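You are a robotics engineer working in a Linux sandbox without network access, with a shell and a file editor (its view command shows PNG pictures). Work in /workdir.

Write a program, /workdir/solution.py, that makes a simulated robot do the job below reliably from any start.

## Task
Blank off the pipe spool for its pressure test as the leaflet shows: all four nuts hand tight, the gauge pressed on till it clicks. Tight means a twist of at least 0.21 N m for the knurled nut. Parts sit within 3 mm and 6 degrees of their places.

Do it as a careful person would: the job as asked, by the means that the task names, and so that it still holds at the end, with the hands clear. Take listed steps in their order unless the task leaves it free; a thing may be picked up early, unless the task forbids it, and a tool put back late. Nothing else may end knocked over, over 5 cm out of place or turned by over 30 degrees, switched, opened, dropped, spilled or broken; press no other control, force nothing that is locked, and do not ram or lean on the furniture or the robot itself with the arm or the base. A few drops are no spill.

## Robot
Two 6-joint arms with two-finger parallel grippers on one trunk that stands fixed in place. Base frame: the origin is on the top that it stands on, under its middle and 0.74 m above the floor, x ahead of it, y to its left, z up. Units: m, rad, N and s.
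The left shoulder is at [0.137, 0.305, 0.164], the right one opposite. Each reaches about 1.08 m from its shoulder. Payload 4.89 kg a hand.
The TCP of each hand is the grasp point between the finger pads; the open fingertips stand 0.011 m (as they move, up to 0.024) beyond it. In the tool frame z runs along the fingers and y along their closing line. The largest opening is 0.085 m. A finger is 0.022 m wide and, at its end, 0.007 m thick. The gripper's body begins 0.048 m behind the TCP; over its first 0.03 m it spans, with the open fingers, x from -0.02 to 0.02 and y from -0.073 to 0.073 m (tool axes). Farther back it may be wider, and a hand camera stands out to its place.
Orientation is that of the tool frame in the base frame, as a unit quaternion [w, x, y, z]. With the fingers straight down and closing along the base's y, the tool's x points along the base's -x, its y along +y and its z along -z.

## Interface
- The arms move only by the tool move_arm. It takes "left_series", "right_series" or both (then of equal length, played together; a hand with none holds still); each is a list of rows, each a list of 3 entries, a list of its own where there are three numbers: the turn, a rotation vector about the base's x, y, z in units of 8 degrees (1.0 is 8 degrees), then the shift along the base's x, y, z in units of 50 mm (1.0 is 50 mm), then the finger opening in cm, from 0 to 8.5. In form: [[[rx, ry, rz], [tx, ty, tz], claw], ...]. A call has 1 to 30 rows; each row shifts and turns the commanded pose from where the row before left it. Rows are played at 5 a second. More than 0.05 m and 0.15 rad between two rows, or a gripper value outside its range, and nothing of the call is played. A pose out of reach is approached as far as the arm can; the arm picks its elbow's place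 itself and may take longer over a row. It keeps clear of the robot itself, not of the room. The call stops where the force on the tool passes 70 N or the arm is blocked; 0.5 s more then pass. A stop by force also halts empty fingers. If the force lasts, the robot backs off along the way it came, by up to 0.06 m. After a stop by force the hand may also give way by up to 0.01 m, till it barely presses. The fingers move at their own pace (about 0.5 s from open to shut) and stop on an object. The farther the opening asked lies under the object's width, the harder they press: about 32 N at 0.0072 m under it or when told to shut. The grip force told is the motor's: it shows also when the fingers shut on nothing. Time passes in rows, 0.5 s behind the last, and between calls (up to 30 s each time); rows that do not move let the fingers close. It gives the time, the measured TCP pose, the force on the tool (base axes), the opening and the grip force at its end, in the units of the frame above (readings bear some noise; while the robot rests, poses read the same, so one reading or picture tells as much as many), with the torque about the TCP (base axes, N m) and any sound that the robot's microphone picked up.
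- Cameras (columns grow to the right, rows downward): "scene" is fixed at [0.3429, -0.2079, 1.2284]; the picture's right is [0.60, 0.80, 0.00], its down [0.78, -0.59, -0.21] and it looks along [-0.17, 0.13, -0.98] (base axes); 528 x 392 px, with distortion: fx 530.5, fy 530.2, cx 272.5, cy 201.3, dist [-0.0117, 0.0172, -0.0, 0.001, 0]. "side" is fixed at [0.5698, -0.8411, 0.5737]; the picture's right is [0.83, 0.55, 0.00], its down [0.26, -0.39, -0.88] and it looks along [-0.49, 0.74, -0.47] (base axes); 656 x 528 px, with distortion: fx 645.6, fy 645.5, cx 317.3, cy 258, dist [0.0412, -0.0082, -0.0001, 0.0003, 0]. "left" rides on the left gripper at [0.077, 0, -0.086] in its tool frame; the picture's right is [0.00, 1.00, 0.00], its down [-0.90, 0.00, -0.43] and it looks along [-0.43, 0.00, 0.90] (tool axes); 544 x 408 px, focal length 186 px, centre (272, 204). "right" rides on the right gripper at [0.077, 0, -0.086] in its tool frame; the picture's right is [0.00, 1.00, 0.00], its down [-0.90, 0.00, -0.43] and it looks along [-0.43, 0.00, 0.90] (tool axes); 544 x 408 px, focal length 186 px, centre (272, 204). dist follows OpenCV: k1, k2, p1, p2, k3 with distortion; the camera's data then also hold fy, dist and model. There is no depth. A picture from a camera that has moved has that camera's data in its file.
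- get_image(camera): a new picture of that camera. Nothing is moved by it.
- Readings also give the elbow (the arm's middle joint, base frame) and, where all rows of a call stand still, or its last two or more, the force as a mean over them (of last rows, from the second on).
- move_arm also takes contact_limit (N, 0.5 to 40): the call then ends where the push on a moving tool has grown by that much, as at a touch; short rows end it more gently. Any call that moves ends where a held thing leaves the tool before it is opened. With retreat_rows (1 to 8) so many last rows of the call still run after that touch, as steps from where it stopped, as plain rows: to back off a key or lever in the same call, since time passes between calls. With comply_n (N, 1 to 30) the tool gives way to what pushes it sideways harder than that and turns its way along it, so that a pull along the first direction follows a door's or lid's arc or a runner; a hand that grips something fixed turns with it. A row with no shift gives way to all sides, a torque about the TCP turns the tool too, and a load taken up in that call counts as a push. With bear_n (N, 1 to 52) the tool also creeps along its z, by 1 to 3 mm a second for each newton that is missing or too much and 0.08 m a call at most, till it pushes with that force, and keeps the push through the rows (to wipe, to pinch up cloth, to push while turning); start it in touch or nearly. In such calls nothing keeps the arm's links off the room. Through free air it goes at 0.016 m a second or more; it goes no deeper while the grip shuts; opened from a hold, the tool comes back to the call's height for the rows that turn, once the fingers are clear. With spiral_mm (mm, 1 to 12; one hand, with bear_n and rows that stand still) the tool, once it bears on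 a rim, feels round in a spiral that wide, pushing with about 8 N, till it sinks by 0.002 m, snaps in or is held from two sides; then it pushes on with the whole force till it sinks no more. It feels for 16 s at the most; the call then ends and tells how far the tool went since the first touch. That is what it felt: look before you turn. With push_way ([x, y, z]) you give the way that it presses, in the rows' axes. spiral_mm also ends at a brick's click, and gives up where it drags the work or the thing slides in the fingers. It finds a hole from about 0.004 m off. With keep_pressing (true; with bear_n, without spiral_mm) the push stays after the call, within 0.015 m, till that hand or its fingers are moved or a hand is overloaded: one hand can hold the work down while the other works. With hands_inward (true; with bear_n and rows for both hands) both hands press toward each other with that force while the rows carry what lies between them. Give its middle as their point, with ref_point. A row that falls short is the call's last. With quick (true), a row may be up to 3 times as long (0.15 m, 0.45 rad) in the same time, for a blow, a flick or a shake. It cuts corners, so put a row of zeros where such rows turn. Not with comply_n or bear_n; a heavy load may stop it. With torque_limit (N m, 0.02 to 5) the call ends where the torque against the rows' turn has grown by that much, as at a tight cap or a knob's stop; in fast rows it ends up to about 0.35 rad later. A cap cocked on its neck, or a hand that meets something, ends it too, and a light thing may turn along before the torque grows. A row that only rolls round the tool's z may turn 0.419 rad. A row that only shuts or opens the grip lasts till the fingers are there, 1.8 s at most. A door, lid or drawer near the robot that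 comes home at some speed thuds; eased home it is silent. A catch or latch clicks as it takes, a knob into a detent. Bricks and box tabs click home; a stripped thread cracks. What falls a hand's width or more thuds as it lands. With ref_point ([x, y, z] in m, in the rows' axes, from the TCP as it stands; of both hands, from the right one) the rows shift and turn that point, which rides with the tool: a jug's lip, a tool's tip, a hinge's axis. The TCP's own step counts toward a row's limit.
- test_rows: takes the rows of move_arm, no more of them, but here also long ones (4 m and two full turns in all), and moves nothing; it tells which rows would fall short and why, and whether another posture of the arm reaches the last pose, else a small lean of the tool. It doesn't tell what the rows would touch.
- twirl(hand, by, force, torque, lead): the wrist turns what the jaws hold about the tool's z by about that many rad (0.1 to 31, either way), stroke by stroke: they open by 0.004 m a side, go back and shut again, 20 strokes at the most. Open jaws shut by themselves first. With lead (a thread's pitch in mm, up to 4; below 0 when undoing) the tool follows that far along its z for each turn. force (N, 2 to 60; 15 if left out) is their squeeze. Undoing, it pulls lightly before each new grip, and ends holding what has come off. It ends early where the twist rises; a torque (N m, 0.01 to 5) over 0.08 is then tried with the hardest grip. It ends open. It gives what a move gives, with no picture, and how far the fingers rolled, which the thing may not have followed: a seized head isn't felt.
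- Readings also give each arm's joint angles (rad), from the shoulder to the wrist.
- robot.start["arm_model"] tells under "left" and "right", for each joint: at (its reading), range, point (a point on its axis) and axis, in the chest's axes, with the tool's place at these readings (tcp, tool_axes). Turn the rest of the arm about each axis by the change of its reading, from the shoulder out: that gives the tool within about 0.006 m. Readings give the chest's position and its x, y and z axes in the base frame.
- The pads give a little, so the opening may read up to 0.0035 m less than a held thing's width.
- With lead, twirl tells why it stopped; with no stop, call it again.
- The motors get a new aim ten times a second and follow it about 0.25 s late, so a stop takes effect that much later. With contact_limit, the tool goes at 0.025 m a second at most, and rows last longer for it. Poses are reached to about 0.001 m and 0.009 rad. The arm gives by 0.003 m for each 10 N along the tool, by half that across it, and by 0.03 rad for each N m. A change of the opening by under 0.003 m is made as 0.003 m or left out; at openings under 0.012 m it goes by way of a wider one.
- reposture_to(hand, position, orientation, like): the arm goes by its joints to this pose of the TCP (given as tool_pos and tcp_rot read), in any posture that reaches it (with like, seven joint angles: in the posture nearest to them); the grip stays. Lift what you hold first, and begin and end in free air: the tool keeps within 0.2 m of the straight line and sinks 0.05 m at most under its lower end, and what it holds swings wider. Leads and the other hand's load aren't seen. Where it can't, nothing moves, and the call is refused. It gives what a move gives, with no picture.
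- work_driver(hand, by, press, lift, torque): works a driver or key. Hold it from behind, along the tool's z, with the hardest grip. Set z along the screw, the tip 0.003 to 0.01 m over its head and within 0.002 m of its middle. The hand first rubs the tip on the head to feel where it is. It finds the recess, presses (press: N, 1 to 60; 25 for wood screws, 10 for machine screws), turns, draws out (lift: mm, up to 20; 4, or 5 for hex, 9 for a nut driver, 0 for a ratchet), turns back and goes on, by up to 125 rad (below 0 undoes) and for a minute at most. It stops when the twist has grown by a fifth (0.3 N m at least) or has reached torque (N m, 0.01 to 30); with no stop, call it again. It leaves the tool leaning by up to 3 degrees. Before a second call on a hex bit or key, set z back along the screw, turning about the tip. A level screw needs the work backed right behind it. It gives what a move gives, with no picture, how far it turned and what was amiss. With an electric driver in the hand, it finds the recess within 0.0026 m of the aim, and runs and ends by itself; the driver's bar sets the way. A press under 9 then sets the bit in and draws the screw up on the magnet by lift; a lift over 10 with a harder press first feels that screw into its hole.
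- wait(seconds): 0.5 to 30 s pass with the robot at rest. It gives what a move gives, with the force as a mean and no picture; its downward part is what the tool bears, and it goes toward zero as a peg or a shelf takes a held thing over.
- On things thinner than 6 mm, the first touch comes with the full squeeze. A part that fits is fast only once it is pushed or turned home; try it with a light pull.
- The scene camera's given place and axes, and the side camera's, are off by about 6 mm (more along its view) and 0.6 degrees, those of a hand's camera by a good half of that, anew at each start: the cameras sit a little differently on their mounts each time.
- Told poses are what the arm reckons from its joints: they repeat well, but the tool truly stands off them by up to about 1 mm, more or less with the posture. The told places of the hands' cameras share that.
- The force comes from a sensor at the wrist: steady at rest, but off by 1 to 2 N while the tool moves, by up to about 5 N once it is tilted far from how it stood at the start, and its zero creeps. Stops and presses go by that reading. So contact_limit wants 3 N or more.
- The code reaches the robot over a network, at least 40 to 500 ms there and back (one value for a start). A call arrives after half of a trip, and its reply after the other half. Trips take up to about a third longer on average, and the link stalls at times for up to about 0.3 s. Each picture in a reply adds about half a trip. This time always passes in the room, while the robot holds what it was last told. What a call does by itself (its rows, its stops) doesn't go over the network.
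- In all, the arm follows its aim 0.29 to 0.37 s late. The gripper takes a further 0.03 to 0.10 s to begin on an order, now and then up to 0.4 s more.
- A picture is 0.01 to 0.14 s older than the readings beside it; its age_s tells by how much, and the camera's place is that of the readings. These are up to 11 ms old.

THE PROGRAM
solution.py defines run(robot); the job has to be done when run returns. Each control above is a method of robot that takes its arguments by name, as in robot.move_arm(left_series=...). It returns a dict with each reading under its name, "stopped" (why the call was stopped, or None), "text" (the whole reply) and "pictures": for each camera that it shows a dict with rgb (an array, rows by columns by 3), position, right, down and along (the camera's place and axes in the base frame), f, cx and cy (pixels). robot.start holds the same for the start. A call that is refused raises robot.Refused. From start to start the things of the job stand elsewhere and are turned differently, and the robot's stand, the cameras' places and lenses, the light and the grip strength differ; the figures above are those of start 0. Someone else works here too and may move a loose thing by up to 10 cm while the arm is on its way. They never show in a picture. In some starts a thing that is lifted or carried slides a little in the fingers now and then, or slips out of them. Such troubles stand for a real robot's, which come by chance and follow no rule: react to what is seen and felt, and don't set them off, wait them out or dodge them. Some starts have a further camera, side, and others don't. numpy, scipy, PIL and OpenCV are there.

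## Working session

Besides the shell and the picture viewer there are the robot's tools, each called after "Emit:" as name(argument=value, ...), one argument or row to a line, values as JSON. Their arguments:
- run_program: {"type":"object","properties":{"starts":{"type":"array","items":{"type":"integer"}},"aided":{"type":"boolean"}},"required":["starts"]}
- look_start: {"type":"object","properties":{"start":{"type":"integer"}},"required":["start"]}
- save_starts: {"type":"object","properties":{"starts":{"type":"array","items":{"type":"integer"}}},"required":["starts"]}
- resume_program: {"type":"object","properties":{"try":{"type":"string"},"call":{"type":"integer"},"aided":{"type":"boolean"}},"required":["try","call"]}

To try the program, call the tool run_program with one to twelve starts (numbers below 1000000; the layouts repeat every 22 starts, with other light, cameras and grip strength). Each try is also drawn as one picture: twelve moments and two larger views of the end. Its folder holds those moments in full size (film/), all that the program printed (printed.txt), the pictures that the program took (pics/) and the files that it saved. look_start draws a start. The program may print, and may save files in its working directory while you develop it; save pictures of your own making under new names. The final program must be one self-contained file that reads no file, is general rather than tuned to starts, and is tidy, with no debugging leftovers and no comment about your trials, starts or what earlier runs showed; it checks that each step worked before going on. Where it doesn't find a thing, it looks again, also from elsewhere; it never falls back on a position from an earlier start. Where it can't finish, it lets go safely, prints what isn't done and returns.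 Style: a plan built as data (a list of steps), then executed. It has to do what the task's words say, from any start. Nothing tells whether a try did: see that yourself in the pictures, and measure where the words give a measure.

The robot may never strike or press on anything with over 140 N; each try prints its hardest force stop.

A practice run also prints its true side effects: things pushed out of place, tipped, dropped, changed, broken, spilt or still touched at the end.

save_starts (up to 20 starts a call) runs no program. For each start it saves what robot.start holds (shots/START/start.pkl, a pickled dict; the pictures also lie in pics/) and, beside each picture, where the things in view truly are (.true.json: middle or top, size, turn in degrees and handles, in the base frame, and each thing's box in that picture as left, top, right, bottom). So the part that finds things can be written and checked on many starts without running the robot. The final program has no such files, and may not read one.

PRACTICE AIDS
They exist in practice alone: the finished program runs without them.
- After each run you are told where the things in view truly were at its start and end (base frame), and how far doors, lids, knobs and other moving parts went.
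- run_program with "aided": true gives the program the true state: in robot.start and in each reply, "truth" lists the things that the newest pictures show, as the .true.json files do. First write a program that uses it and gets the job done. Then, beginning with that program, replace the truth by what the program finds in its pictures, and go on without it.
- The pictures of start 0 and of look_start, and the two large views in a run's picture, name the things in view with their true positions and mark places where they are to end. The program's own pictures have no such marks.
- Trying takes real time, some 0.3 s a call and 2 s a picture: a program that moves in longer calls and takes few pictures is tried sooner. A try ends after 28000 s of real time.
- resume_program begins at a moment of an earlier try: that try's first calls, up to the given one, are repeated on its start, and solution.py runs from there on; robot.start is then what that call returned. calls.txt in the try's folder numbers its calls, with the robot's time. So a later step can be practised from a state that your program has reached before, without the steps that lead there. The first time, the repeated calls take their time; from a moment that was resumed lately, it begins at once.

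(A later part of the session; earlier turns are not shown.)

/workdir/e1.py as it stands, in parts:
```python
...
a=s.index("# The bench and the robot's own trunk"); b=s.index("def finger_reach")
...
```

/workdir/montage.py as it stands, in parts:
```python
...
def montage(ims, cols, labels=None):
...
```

Emit:
run_program(
  starts=[124,125,126,127,128,129,130,131,132,133,134,135],
)

```text
start 124: the program ran to its end; ended at 1185 s after 634 calls; force stops 0; side effects: none; picture: runs/055_start124/film.png
truly, at the start (base frame, m): fibre gasket middle [0.085, -0.29, 0.018], turned 90.0 degrees; test cover middle [0.279, -0.276, 0.023], turned 71.0 degrees; thick washer middle [0.206, 0.092, 0.016], turned 80.0 degrees; thick washer middle [0.227, 0.149, 0.021], turned 90.0 degrees; thick washer middle [0.227, 0.211, 0.021], turned 90.0 degrees; thick washer middle [0.206, 0.267, 0.016], turned 103.0 degrees; knurled nut middle [0.147, 0.101, 0.02], turned 96.0 degrees; knurled nut middle [0.18, 0.165, 0.02], turned 94.0 degrees; knurled nut middle [0.116, 0.255, 0.02], turned 74.0 degrees; knurled nut middle [0.169, 0.215, 0.02], turned 98.0 degrees; pressure gauge middle [0.101, 0.15, 0.059], turned 90.0 degrees
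truly, at the end (base frame, m): fibre gasket middle [0.15, -0.079, 0.082], turned 89.0 degrees; test cover middle [0.151, -0.08, 0.107], turned 90.0 degrees; thick washer middle [0.186, -0.044, 0.098], turned -71.0 degrees; thick washer middle [0.114, -0.115, 0.098], turned -1.0 degrees; thick washer middle [0.115, -0.044, 0.098], turned 66.0 degrees; thick washer middle [0.186, -0.115, 0.098], turned 64.0 degrees; knurled nut middle [0.185, -0.045, 0.113], turned 112.0 degrees; knurled nut middle [0.115, -0.115, 0.113], turned -8.0 degrees; knurled nut middle [0.185, -0.115, 0.113], turned 161.0 degrees; knurled nut middle [0.115, -0.045, 0.113], turned -136.0 degrees; pressure gauge middle [0.151, -0.08, 0.165], turned 89.0 degrees; leaflet middle [-0.186, -0.067, 0.133], turned 98.0 degrees
Done.

start 125: the program ran to its end; ended at 1172 s after 641 calls; force stops 0; side effects: none; picture: runs/055_start125/film.png
truly, at the start (base frame, m): fibre gasket middle [0.216, 0.299, 0.018], turned -93.0 degrees; test cover middle [0.034, 0.252, 0.023], turned -117.0 degrees; thick washer middle [0.073, -0.087, 0.021], turned -90.0 degrees; thick washer middle [0.073, -0.149, 0.021], turned -90.0 degrees; thick washer middle [0.073, -0.211, 0.021], turned -90.0 degrees; thick washer middle [0.073, -0.273, 0.021], turned -90.0 degrees; knurled nut middle [0.135, -0.094, 0.02], turned -84.0 degrees; knurled nut middle [0.123, -0.146, 0.02], turned -86.0 degrees; knurled nut middle [0.133, -0.202, 0.02], turned -65.0 degrees; knurled nut middle [0.132, -0.264, 0.02], turned -78.0 degrees; pressure gauge middle [0.199, -0.15, 0.059], turned -90.0 degrees; leaflet middle [0.39, -0.047, 0.133], turned -91.0 degrees
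truly, at the end (base frame, m): fibre gasket middle [0.15, 0.08, 0.082], turned -95.0 degrees; test cover middle [0.15, 0.08, 0.107], turned -90.0 degrees; thick washer middle [0.186, 0.115, 0.098], turned -8.0 degrees; thick washer middle [0.115, 0.045, 0.098], turned 102.0 degrees; thick washer middle [0.115, 0.116, 0.098], turned 179.0 degrees; thick washer middle [0.185, 0.044, 0.098], turned -172.0 degrees; knurled nut middle [0.185, 0.115, 0.113], turned -160.0 degrees; knurled nut middle [0.115, 0.045, 0.113], turned -75.0 degrees; knurled nut middle [0.115, 0.115, 0.113], turned 170.0 degrees; knurled nut middle [0.185, 0.045, 0.113], turned -14.0 degrees; pressure gauge middle [0.15, 0.08, 0.165], turned -90.0 degrees; leaflet middle [0.39, -0.047, 0.133], turned -91.0 degrees
Done.

start 126: the program ran to its end; ended at 1457 s after 798 calls; force stops 0; side effects: none; picture: runs/055_start126/film.png
truly, at the start (base frame, m): fibre gasket middle [0.035, -0.29, 0.018], turned 90.0 degrees; test cover middle [0.199, -0.308, 0.023], turned 110.0 degrees; thick washer middle [0.155, 0.093, 0.016], turned 91.0 degrees; thick washer middle [0.157, 0.152, 0.016], turned 88.0 degrees; thick washer middle [0.177, 0.211, 0.021], turned 90.0 degrees; thick washer middle [0.156, 0.27, 0.016], turned 90.0 degrees; knurled nut middle [0.107, 0.091, 0.02], turned 100.0 degrees; knurled nut middle [0.109, 0.141, 0.02], turned 92.0 degrees; knurled nut middle [0.058, 0.246, 0.02], turned 107.0 degrees; knurled nut middle [0.11, 0.227, 0.02], turned 93.0 degrees; pressure gauge middle [0.051, 0.15, 0.059], turned 90.0 degrees
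truly, at the end (base frame, m): fibre gasket middle [0.101, -0.079, 0.082], turned 83.0 degrees; test cover middle [0.099, -0.081, 0.107], turned 180.0 degrees; thick washer middle [0.064, -0.116, 0.098], turned -54.0 degrees; thick washer middle [0.136, -0.045, 0.098], turned 112.0 degrees; thick washer middle [0.065, -0.045, 0.098], turned -37.0 degrees; thick washer middle [0.135, -0.115, 0.098], turned 45.0 degrees; knurled nut middle [0.135, -0.045, 0.113], turned 137.0 degrees; knurled nut middle [0.065, -0.115, 0.113], turned -63.0 degrees; knurled nut middle [0.135, -0.115, 0.113], turned -177.0 degrees; knurled nut middle [0.065, -0.045, 0.113], turned -21.0 degrees; pressure gauge middle [0.099, -0.081, 0.165], turned 91.0 degrees; leaflet middle [-0.235, -0.038, 0.133], turned 99.0 degrees
put nut 3 on: the fingers did not get the nut
Done.

start 127: the program ran to its end; ended at 1266 s after 639 calls; force stops 0; side effects: none; picture: runs/055_start127/film.png
truly, at the start (base frame, m): fibre gasket middle [0.217, 0.284, 0.018], turned -86.0 degrees; test cover middle [0.009, 0.273, 0.023], turned -103.0 degrees; thick washer middle [0.073, -0.087, 0.021], turned -90.0 degrees; thick washer middle [0.073, -0.149, 0.021], turned -90.0 degrees; thick washer middle [0.073, -0.211, 0.021], turned -90.0 degrees; thick washer middle [0.073, -0.273, 0.021], turned -90.0 degrees; knurled nut middle [0.129, -0.102, 0.02], turned -99.0 degrees; knurled nut middle [0.142, -0.159, 0.02], turned -92.0 degrees; knurled nut middle [0.187, -0.234, 0.02], turned -106.0 degrees; knurled nut middle [0.129, -0.265, 0.02], turned -63.0 degrees; pressure gauge middle [0.199, -0.15, 0.059], turned -90.0 degrees; leaflet middle [0.449, -0.018, 0.133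], turned -108.0 degrees
truly, at the end (base frame, m): fibre gasket middle [0.15, 0.079, 0.082], turned -84.0 degrees; test cover middle [0.15, 0.081, 0.107], turned -90.0 degrees; thick washer middle [0.185, 0.116, 0.098], turned -8.0 degrees; thick washer middle [0.115, 0.045, 0.098], turned 87.0 degrees; thick washer middle [0.115, 0.116, 0.098], turned 173.0 degrees; thick washer middle [0.185, 0.045, 0.098], turned -172.0 degrees; knurled nut middle [0.185, 0.115, 0.113], turned 167.0 degrees; knurled nut middle [0.115, 0.045, 0.113], turned -121.0 degrees; knurled nut middle [0.115, 0.115, 0.113], turned 134.0 degrees; knurled nut middle [0.185, 0.045, 0.113], turned 14.0 degrees; pressure gauge middle [0.15, 0.081, 0.165], turned -90.0 degrees; leaflet middle [0.449, -0.018, 0.133], turned -108.0 degrees
Done.

start 128: the program ran to its end; ended at 1171 s after 686 calls; force stops 0; side effects: none; picture: runs/055_start128/film.png
truly, at the start (base frame, m): fibre gasket middle [0.214, 0.294, 0.018], turned -95.0 degrees; test cover middle [0.018, 0.282, 0.023], turned -105.0 degrees; thick washer middle [0.073, -0.087, 0.021], turned -90.0 degrees; thick washer middle [0.073, -0.149, 0.021], turned -90.0 degrees; thick washer middle [0.073, -0.211, 0.021], turned -90.0 degrees; thick washer middle [0.073, -0.273, 0.021], turned -90.0 degrees; knurled nut middle [0.127, -0.092, 0.02], turned -104.0 degrees; knurled nut middle [0.126, -0.15, 0.02], turned -89.0 degrees; knurled nut middle [0.135, -0.216, 0.02], turned -96.0 degrees; knurled nut middle [0.172, -0.267, 0.02], turned -89.0 degrees; pressure gauge middle [0.199, -0.15, 0.059], turned -90.0 degrees; leaflet middle [0.453, 0.087, 0.133], turned -96.0 degrees
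truly, at the end (base frame, m): fibre gasket middle [0.151, 0.08, 0.082], turned -97.0 degrees; test cover middle [0.151, 0.081, 0.107], turned -90.0 degrees; thick washer middle [0.186, 0.116, 0.098], turned -8.0 degrees; thick washer middle [0.115, 0.045, 0.098], turned 103.0 degrees; thick washer middle [0.115, 0.116, 0.098], turned -173.0 degrees; thick washer middle [0.186, 0.045, 0.098], turned -165.0 degrees; knurled nut middle [0.185, 0.115, 0.113], turned 153.0 degrees; knurled nut middle [0.115, 0.045, 0.113], turned -73.0 degrees; knurled nut middle [0.185, 0.045, 0.113], turned -37.0 degrees; knurled nut middle [0.115, 0.115, 0.113], turned -150.0 degrees; pressure gauge middle [0.151, 0.081, 0.165], turned -90.0 degrees; leaflet middle [0.453, 0.087, 0.133], turned -96.0 degrees
put washer 4 on: the hand met something on its way down to the washer
Done.

start 129: the program ran to its end; ended at 1206 s after 656 calls; force stops 0; side effects: none; picture: runs/055_start129/film.png
truly, at the start (base frame, m): fibre gasket middle [0.031, -0.284, 0.018], turned 89.0 degrees; test cover middle [0.266, -0.254, 0.023], turned 88.0 degrees; thick washer middle [0.177, 0.087, 0.021], turned 90.0 degrees; thick washer middle [0.177, 0.149, 0.021], turned 90.0 degrees; thick washer middle [0.177, 0.211, 0.021], turned 90.0 degrees; thick washer middle [0.177, 0.273, 0.021], turned 90.0 degrees; knurled nut middle [0.104, 0.097, 0.02], turned 93.0 degrees; knurled nut middle [0.128, 0.162, 0.02], turned 101.0 degrees; knurled nut middle [0.118, 0.215, 0.02], turned 77.0 degrees; knurled nut middle [0.085, 0.27, 0.02], turned 99.0 degrees; pressure gauge middle [0.051, 0.15, 0.059], turned 90.0 degrees
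truly, at the end (base frame, m): fibre gasket middle [0.1, -0.08, 0.082], turned 82.0 degrees; test cover middle [0.101, -0.08, 0.107], turned 90.0 degrees; thick washer middle [0.136, -0.045, 0.098], turned -10.0 degrees; thick washer middle [0.065, -0.116, 0.098], turned -15.0 degrees; thick washer middle [0.065, -0.044, 0.098], turned -24.0 degrees; thick washer middle [0.135, -0.116, 0.098], turned -129.0 degrees; knurled nut middle [0.135, -0.045, 0.113], turned 147.0 degrees; knurled nut middle [0.065, -0.115, 0.113], turned -6.0 degrees; knurled nut middle [0.065, -0.045, 0.113], turned -5.0 degrees; knurled nut middle [0.135, -0.115, 0.113], turned 112.0 degrees; pressure gauge middle [0.101, -0.08, 0.165], turned 90.0 degrees; leaflet middle [-0.241, -0.181, 0.133], turned 78.0 degrees
Done.

start 130: the program ran to its end; ended at 1006 s after 625 calls; force stops 0; side effects: none; picture: runs/055_start130/film.png
truly, at the start (base frame, m): fibre gasket middle [0.215, 0.293, 0.018], turned -97.0 degrees; test cover middle [0.028, 0.191, 0.023], turned -73.0 degrees; thick washer middle [0.073, -0.087, 0.021], turned -90.0 degrees; thick washer middle [0.073, -0.149, 0.021], turned -90.0 degrees; thick washer middle [0.073, -0.211, 0.021], turned -90.0 degrees; thick washer middle [0.073, -0.273, 0.021], turned -90.0 degrees; knurled nut middle [0.127, -0.097, 0.02], turned -87.0 degrees; knurled nut middle [0.147, -0.146, 0.02], turned -93.0 degrees; knurled nut middle [0.19, -0.229, 0.02], turned -72.0 degrees; knurled nut middle [0.122, -0.243, 0.02], turned -87.0 degrees; pressure gauge middle [0.199, -0.15, 0.059], turned -90.0 degrees; leaflet middle [0.43, 0.178, 0.133], turned -85.0 degrees
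truly, at the end (base frame, m): fibre gasket middle [0.151, 0.079, 0.082], turned -98.0 degrees; test cover middle [0.15, 0.08, 0.107], turned -90.0 degrees; thick washer middle [0.186, 0.116, 0.098], turned -8.0 degrees; thick washer middle [0.115, 0.045, 0.098], turned 82.0 degrees; thick washer middle [0.116, 0.115, 0.098], turned -90.0 degrees; thick washer middle [0.186, 0.045, 0.098], turned 180.0 degrees; knurled nut middle [0.185, 0.115, 0.113], turned -164.0 degrees; knurled nut middle [0.115, 0.045, 0.113], turned -62.0 degrees; knurled nut middle [0.115, 0.115, 0.113], turned 162.0 degrees; knurled nut middle [0.185, 0.045, 0.113], turned -117.0 degrees; pressure gauge middle [0.15, 0.08, 0.165], turned -89.0 degrees; leaflet middle [0.43, 0.178, 0.133], turned -85.0 degrees
Done.

start 131: the program ran to its end; ended at 1189 s after 643 calls; force stops 0; side effects: none; picture: runs/055_start131/film.png
truly, at the start (base frame, m): fibre gasket middle [0.215, 0.29, 0.018], turned -90.0 degrees; test cover middle [0.032, 0.21, 0.023], turned -65.0 degrees; thick washer middle [0.073, -0.087, 0.021], turned -90.0 degrees; thick washer middle [0.073, -0.149, 0.021], turned -90.0 degrees; thick washer middle [0.073, -0.211, 0.021], turned -90.0 degrees; thick washer middle [0.073, -0.273, 0.021], turned -90.0 degrees; knurled nut middle [0.144, -0.092, 0.02], turned -92.0 degrees; knurled nut middle [0.136, -0.161, 0.02], turned -109.0 degrees; knurled nut middle [0.175, -0.22, 0.02], turned -107.0 degrees; knurled nut middle [0.123, -0.258, 0.02], turned -80.0 degrees; pressure gauge middle [0.199, -0.15, 0.059], turned -90.0 degrees; leaflet middle [0.436, -0.053, 0.133], turned -72.0 degrees
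truly, at the end (base frame, m): test cover middle [0.151, 0.08, 0.107], turned -90.0 degrees; thick washer middle [0.115, 0.045, 0.098], turned 95.0 degrees; thick washer middle [0.115, 0.116, 0.098], turned -180.0 degrees; thick washer middle [0.186, 0.045, 0.098], turned -166.0 degrees; knurled nut middle [0.185, 0.115, 0.113], turned -65.0 degrees; knurled nut middle [0.115, 0.045, 0.113], turned -75.0 degrees; knurled nut middle [0.115, 0.115, 0.113], turned 134.0 degrees; knurled nut middle [0.185, 0.045, 0.113], turned -7.0 degrees; pressure gauge middle [0.151, 0.08, 0.165], turned -89.0 degrees; leaflet middle [0.436, -0.053, 0.133], turned -72.0 degrees
Done.

start 132: the program ran to its end; ended at 1193 s after 655 calls; force stops 0; side effects: none; picture: runs/055_start132/film.png
truly, at the start (base frame, m): fibre gasket middle [0.035, -0.29, 0.018], turned 90.0 degrees; test cover middle [0.206, -0.312, 0.023], turned 111.0 degrees; thick washer middle [0.177, 0.087, 0.021], turned 90.0 degrees; thick washer middle [0.177, 0.149, 0.021], turned 90.0 degrees; thick washer middle [0.177, 0.211, 0.021], turned 90.0 degrees; thick washer middle [0.177, 0.273, 0.021], turned 90.0 degrees; knurled nut middle [0.124, 0.093, 0.02], turned 81.0 degrees; knurled nut middle [0.102, 0.162, 0.02], turned 101.0 degrees; knurled nut middle [0.061, 0.232, 0.02], turned 86.0 degrees; knurled nut middle [0.124, 0.217, 0.02], turned 63.0 degrees; pressure gauge middle [0.051, 0.15, 0.059], turned 90.0 degrees
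truly, at the end (base frame, m): fibre gasket middle [0.1, -0.08, 0.082], turned 83.0 degrees; test cover middle [0.099, -0.08, 0.107], turned -180.0 degrees; thick washer middle [0.135, -0.045, 0.098], turned -17.0 degrees; thick washer middle [0.065, -0.115, 0.098], turned -76.0 degrees; thick washer middle [0.065, -0.044, 0.098], turned -16.0 degrees; thick washer middle [0.136, -0.116, 0.098], turned -137.0 degrees; knurled nut middle [0.135, -0.045, 0.113], turned 153.0 degrees; knurled nut middle [0.065, -0.115, 0.113], turned -48.0 degrees; knurled nut middle [0.135, -0.115, 0.113], turned 164.0 degrees; knurled nut middle [0.065, -0.045, 0.113], turned 143.0 degrees; pressure gauge middle [0.099, -0.08, 0.165], turned 90.0 degrees; leaflet middle [-0.215, -0.197, 0.133], turned 73.0 degrees
Done.

start 133: the program ran to its end; ended at 1148 s after 636 calls; force stops 0; side effects: none; picture: runs/055_start133/film.png
truly, at the start (base frame, m): fibre gasket middle [0.215, 0.29, 0.018], turned -90.0 degrees; test cover middle [0.044, 0.244, 0.023], turned -63.0 degrees; thick washer middle [0.073, -0.087, 0.021], turned -90.0 degrees; thick washer middle [0.073, -0.148, 0.021], turned -92.0 degrees; thick washer middle [0.073, -0.211, 0.021], turned -90.0 degrees; thick washer middle [0.073, -0.273, 0.021], turned -90.0 degrees; knurled nut middle [0.139, -0.092, 0.02], turned -90.0 degrees; knurled nut middle [0.148, -0.141, 0.02], turned -101.0 degrees; knurled nut middle [0.135, -0.211, 0.02], turned -69.0 degrees; knurled nut middle [0.137, -0.267, 0.02], turned -100.0 degrees; pressure gauge middle [0.199, -0.15, 0.059], turned -90.0 degrees; leaflet middle [0.424, -0.036, 0.133], turned -101.0 degrees
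truly, at the end (base frame, m): fibre gasket middle [0.151, 0.079, 0.082], turned -91.0 degrees; test cover middle [0.15, 0.08, 0.107], turned -90.0 degrees; thick washer middle [0.185, 0.116, 0.098], turned 61.0 degrees; thick washer middle [0.114, 0.045, 0.098], turned 79.0 degrees; thick washer middle [0.115, 0.115, 0.098], turned 180.0 degrees; thick washer middle [0.185, 0.045, 0.098], turned 179.0 degrees; knurled nut middle [0.185, 0.115, 0.113], turned -169.0 degrees; knurled nut middle [0.115, 0.045, 0.113], turned -72.0 degrees; knurled nut middle [0.115, 0.115, 0.113], turned -43.0 degrees; knurled nut middle [0.185, 0.045, 0.113], turned 149.0 degrees; pressure gauge middle [0.15, 0.08, 0.165], turned -89.0 degrees; leaflet middle [0.424, -0.036, 0.133], turned -101.0 degrees
Done.

start 134: the program ran to its end; ended at 1092 s after 639 calls; force stops 0; side effects: none; picture: runs/055_start134/film.png
truly, at the start (base frame, m): fibre gasket middle [0.089, -0.286, 0.018], turned 90.0 degrees; test cover middle [0.255, -0.262, 0.023], turned 118.0 degrees; thick washer middle [0.227, 0.087, 0.021], turned 90.0 degrees; thick washer middle [0.227, 0.149, 0.021], turned 90.0 degrees; thick washer middle [0.186, 0.218, 0.011], turned 111.0 degrees; thick washer middle [0.227, 0.273, 0.021], turned 90.0 degrees; knurled nut middle [0.147, 0.102, 0.02], turned 89.0 degrees; knurled nut middle [0.161, 0.164, 0.02], turned 90.0 degrees; knurled nut middle [0.127, 0.223, 0.02], turned 89.0 degrees; knurled nut middle [0.15, 0.271, 0.02], turned 86.0 degrees; pressure gauge middle [0.101, 0.15, 0.059], turned 90.0 degrees
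truly, at the end (base frame, m): fibre gasket middle [0.149, -0.08, 0.082], turned 89.0 degrees; test cover middle [0.15, -0.081, 0.107], turned 90.0 degrees; thick washer middle [0.185, -0.045, 0.098], turned 37.0 degrees; thick washer middle [0.115, -0.116, 0.098], turned -175.0 degrees; thick washer middle [0.115, -0.045, 0.098], turned 60.0 degrees; thick washer middle [0.186, -0.116, 0.098], turned -92.0 degrees; knurled nut middle [0.185, -0.045, 0.113], turned 141.0 degrees; knurled nut middle [0.115, -0.115, 0.113], turned -51.0 degrees; knurled nut middle [0.115, -0.045, 0.113], turned 165.0 degrees; knurled nut middle [0.185, -0.115, 0.113], turned 37.0 degrees; pressure gauge middle [0.15, -0.081, 0.165], turned 90.0 degrees; leaflet middle [-0.192, -0.017, 0.133], turned 83.0 degrees
Done.

start 135: the program ran to its end; ended at 1122 s after 648 calls; force stops 0; side effects: none; picture: runs/055_start135/film.png
truly, at the start (base frame, m): fibre gasket middle [0.085, -0.29, 0.018], turned 90.0 degrees; test cover middle [0.281, -0.211, 0.023], turned 83.0 degrees; thick washer middle [0.227, 0.087, 0.021], turned 90.0 degrees; thick washer middle [0.205, 0.152, 0.016], turned 90.0 degrees; thick washer middle [0.227, 0.211, 0.021], turned 90.0 degrees; thick washer middle [0.2, 0.27, 0.011], turned 97.0 degrees; knurled nut middle [0.154, 0.095, 0.02], turned 101.0 degrees; knurled nut middle [0.151, 0.163, 0.02], turned 95.0 degrees; knurled nut middle [0.113, 0.255, 0.02], turned 72.0 degrees; knurled nut middle [0.164, 0.221, 0.02], turned 95.0 degrees; pressure gauge middle [0.101, 0.15, 0.059], turned 90.0 degrees
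truly, at the end (base frame, m): fibre gasket middle [0.151, -0.079, 0.082], turned 90.0 degrees; test cover middle [0.151, -0.081, 0.107], turned 90.0 degrees; thick washer middle [0.186, -0.045, 0.098], turned -62.0 degrees; thick washer middle [0.115, -0.115, 0.098], turned -43.0 degrees; thick washer middle [0.115, -0.044, 0.098], turned 7.0 degrees; thick washer middle [0.186, -0.116, 0.098], turned -137.0 degrees; knurled nut middle [0.185, -0.045, 0.113], turned 88.0 degrees; knurled nut middle [0.115, -0.115, 0.113], turned -55.0 degrees; knurled nut middle [0.185, -0.115, 0.113], turned 56.0 degrees; knurled nut middle [0.115, -0.045, 0.113], turned 34.0 degrees; pressure gauge middle [0.151, -0.081, 0.165], turned 90.0 degrees; leaflet middle [-0.194, -0.141, 0.133], turned 79.0 degrees
Done.
```

View /workdir/runs/055_start131/film.png

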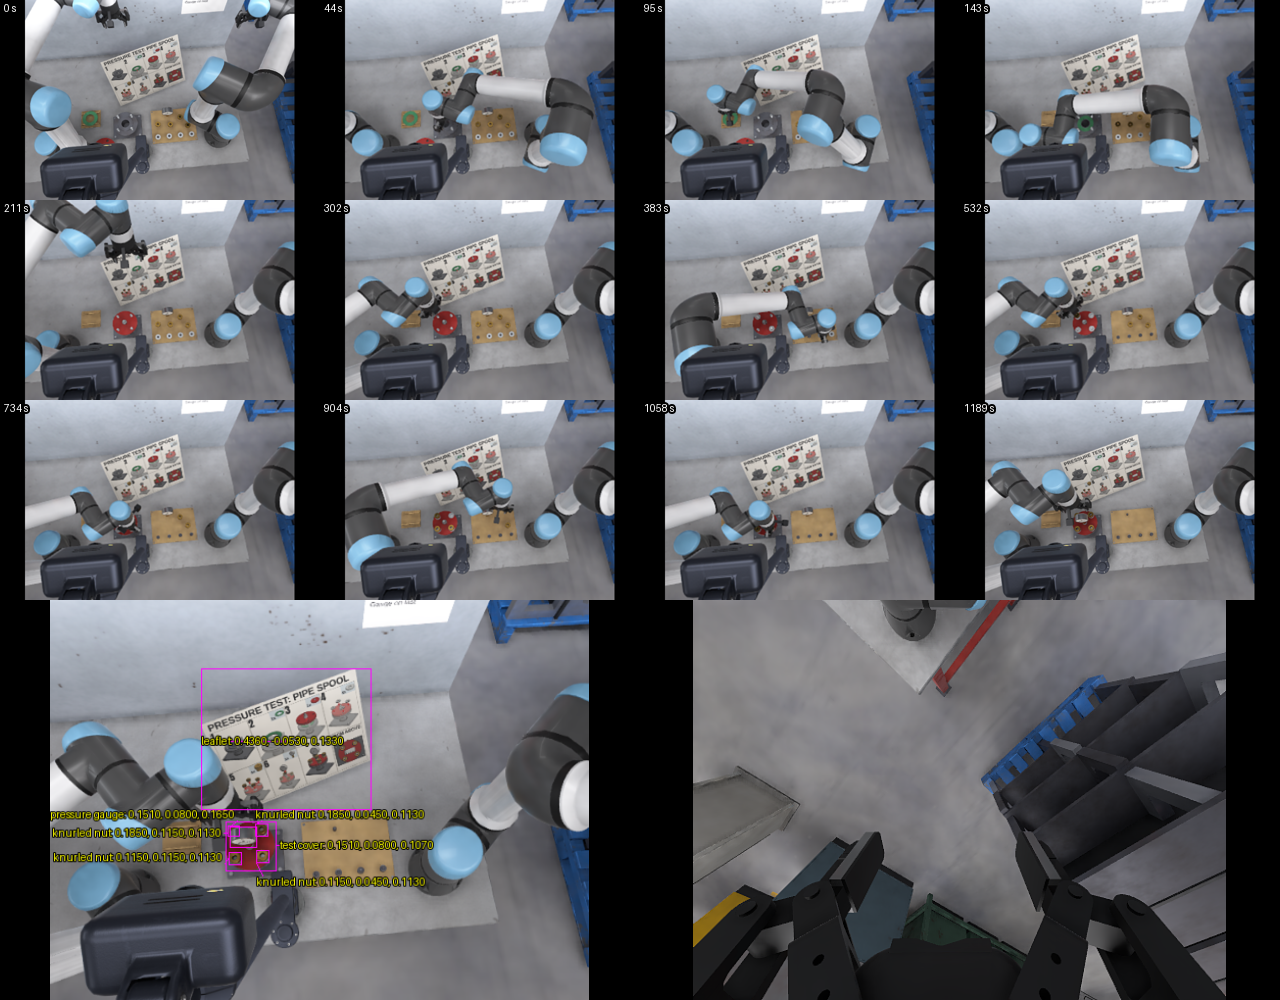

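```bash
cd /workdir; for s in 126 128 131; do ls runs/055_start$s/pics | wc -l; done; ls runs/055_start128/pics | tr '\n' ' ' | sed 's/[0-9]*_[a-z]*.json//g' | cut -c1-1200; cat montage.py | head -20
```

```text
182
164
150
 000_left.png  000_right.png  000_scene.png  000_side.png  013_right.png  018_right.png  022_right.png  027_right.png  031_right.png  036_right.png  040_right.png  045_right.png  051_right.png  057_right.png  062_right.png  075_right.png  084_right.png  090_right.png  096_right.png  101_right.png  116_right.png  126_right.png  142_left.png  146_left.png  151_left.png  155_left.png  159_left.png  163_left.png  169_left.png  174_left.png  178_left.png  183_left.png  188_left.png  200_left.png  214_left.png  218_left.png  224_left.png  228_left.png  241_left.png  253_left.png  257_left.png  261_left.png  267_left.png  278_left.png  289_left.png  293_left.png  299_left.png  303_left.png  314_left.png  319_left.png  324_left.png  328_left.png  332_left.png  338_left.png  342_left.png  359_left.png  370_left.png  374_left.png  379_left.png  383_left.png  395_left.png  406_left.png  438_left.png  442_left.png  448_left.png  459_left.png  469_left.png  499_left.png  505_left.png  509_left.png  520_left.png  530_left.png  560_left.png  564_left.png  570_left.png  581_left.png  591_left.png  694_left.png  699_left.png  703_left.png  715_left.png  723_left.png 
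import sys, cv2, numpy as np
def montage(ims, cols, labels=None):
    h=max(i.shape[0] for i in ims); w=max(i.shape[1] for i in ims)
    rows=(len(ims)+cols-1)//cols
    M=np.zeros((rows*h,cols*w,3),np.uint8)
    for k,i in enumerate(ims):
        i=i.copy()
        if labels: cv2.putText(i,str(labels[k]),(5,18),0,0.6,(0,255,255),2)
        M[(k//cols)*h:(k//cols)*h+i.shape[0],(k%cols)*w:(k%cols)*w+i.shape[1]]=i
    return M
if __name__=='__main__':
    out=sys.argv[1]; cols=int(sys.argv[2]); fs=sys.argv[3:]
    cv2.imwrite(out,montage([cv2.imread(f) for f in fs],cols,[f[-30:] for f in fs]))
```

```bash
cd /workdir; python - <<'E'
import cv2,glob
from montage import montage
ims=[];lab=[]
for n in ('319','324','328','332','338','342'):
    f=glob.glob(f'runs/055_start128/pics/{n}_left.png')[0]; ims.append(cv2.imread(f)); lab.append(n)
cv2.imwrite('v/a.png',montage(ims,3,lab))
E
sed -n 325,352p runs/055_start128/calls.txt | tr '\n' ';'; ls runs/055_start126/pics | grep png | tr '\n' ' ' | cut -c600-
```

```text
325 499.2 s move_arm;326 500.3 s move_arm;327 501.5 s move_arm;328 501.9 s test_rows;329 502.0 s test_rows;330 503.0 s move_arm;331 504.6 s move_arm;332 504.7 s get_image;333 505.3 s test_rows;334 505.5 s test_rows;335 507.6 s move_arm;336 507.8 s get_image;337 508.3 s test_rows;338 508.4 s test_rows;339 515.2 s move_arm;340 516.2 s move_arm;341 516.3 s get_image;342 516.8 s test_rows;343 517.0 s test_rows;344 520.8 s move_arm;345 520.9 s get_image;346 524.3 s test_rows;347 525.3 s move_arm;348 526.2 s move_arm;349 528.8 s move_arm;350 530.0 s move_arm;351 530.2 s test_rows;352 532.2 s move_arm;_right.png 309_right.png 313_right.png 319_right.png 323_right.png 334_right.png 345_right.png 349_right.png 353_right.png 357_right.png 369_right.png 378_right.png 383_right.png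 388_right.png 392_right.png 404_right.png 417_right.png 448_right.png 452_right.png 457_right.png 470_right.png 480_right.png 512_right.png 516_right.png 521_right.png 534_right.png 538_right.png 543_right.png 547_right.png 551_right.png 555_right.png 560_right.png 589_left.png 593_left.png 598_left.png 609_left.png 620_left.png 671_right.png 676_right.png 681_right.png 694_right.png 705_right.png 808_right.png 812_right.png 816_right.png 829_right.png 839_right.png 
```

View /workdir/v/a.png

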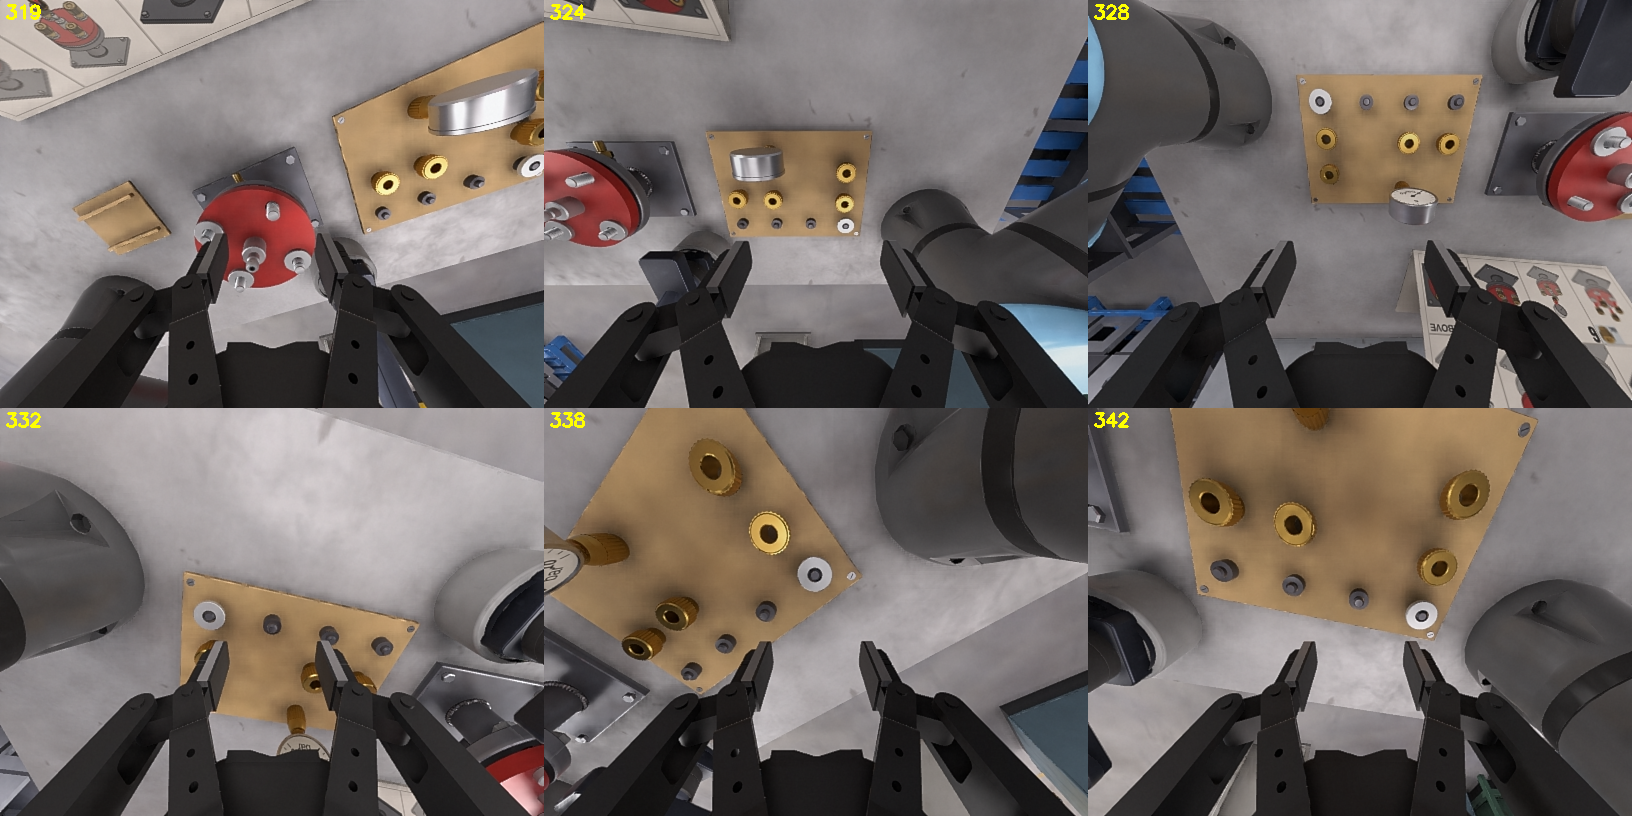

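```bash
cd /workdir; python - <<'E'
import cv2,glob
from montage import montage
ims=[];lab=[]
for s,n in ((128,'293'),(128,'299'),(128,'303'),(126,'521'),(126,'543'),(126,'547'),(126,'551'),(126,'555'),(126,'560')):
    f=glob.glob(f'runs/055_start{s}/pics/{n}_*.png')[0]; ims.append(cv2.imread(f)); lab.append(f'{s} {n}')
cv2.imwrite('v/a.png',montage(ims,3,lab))
E
```

```text
(no output)
```

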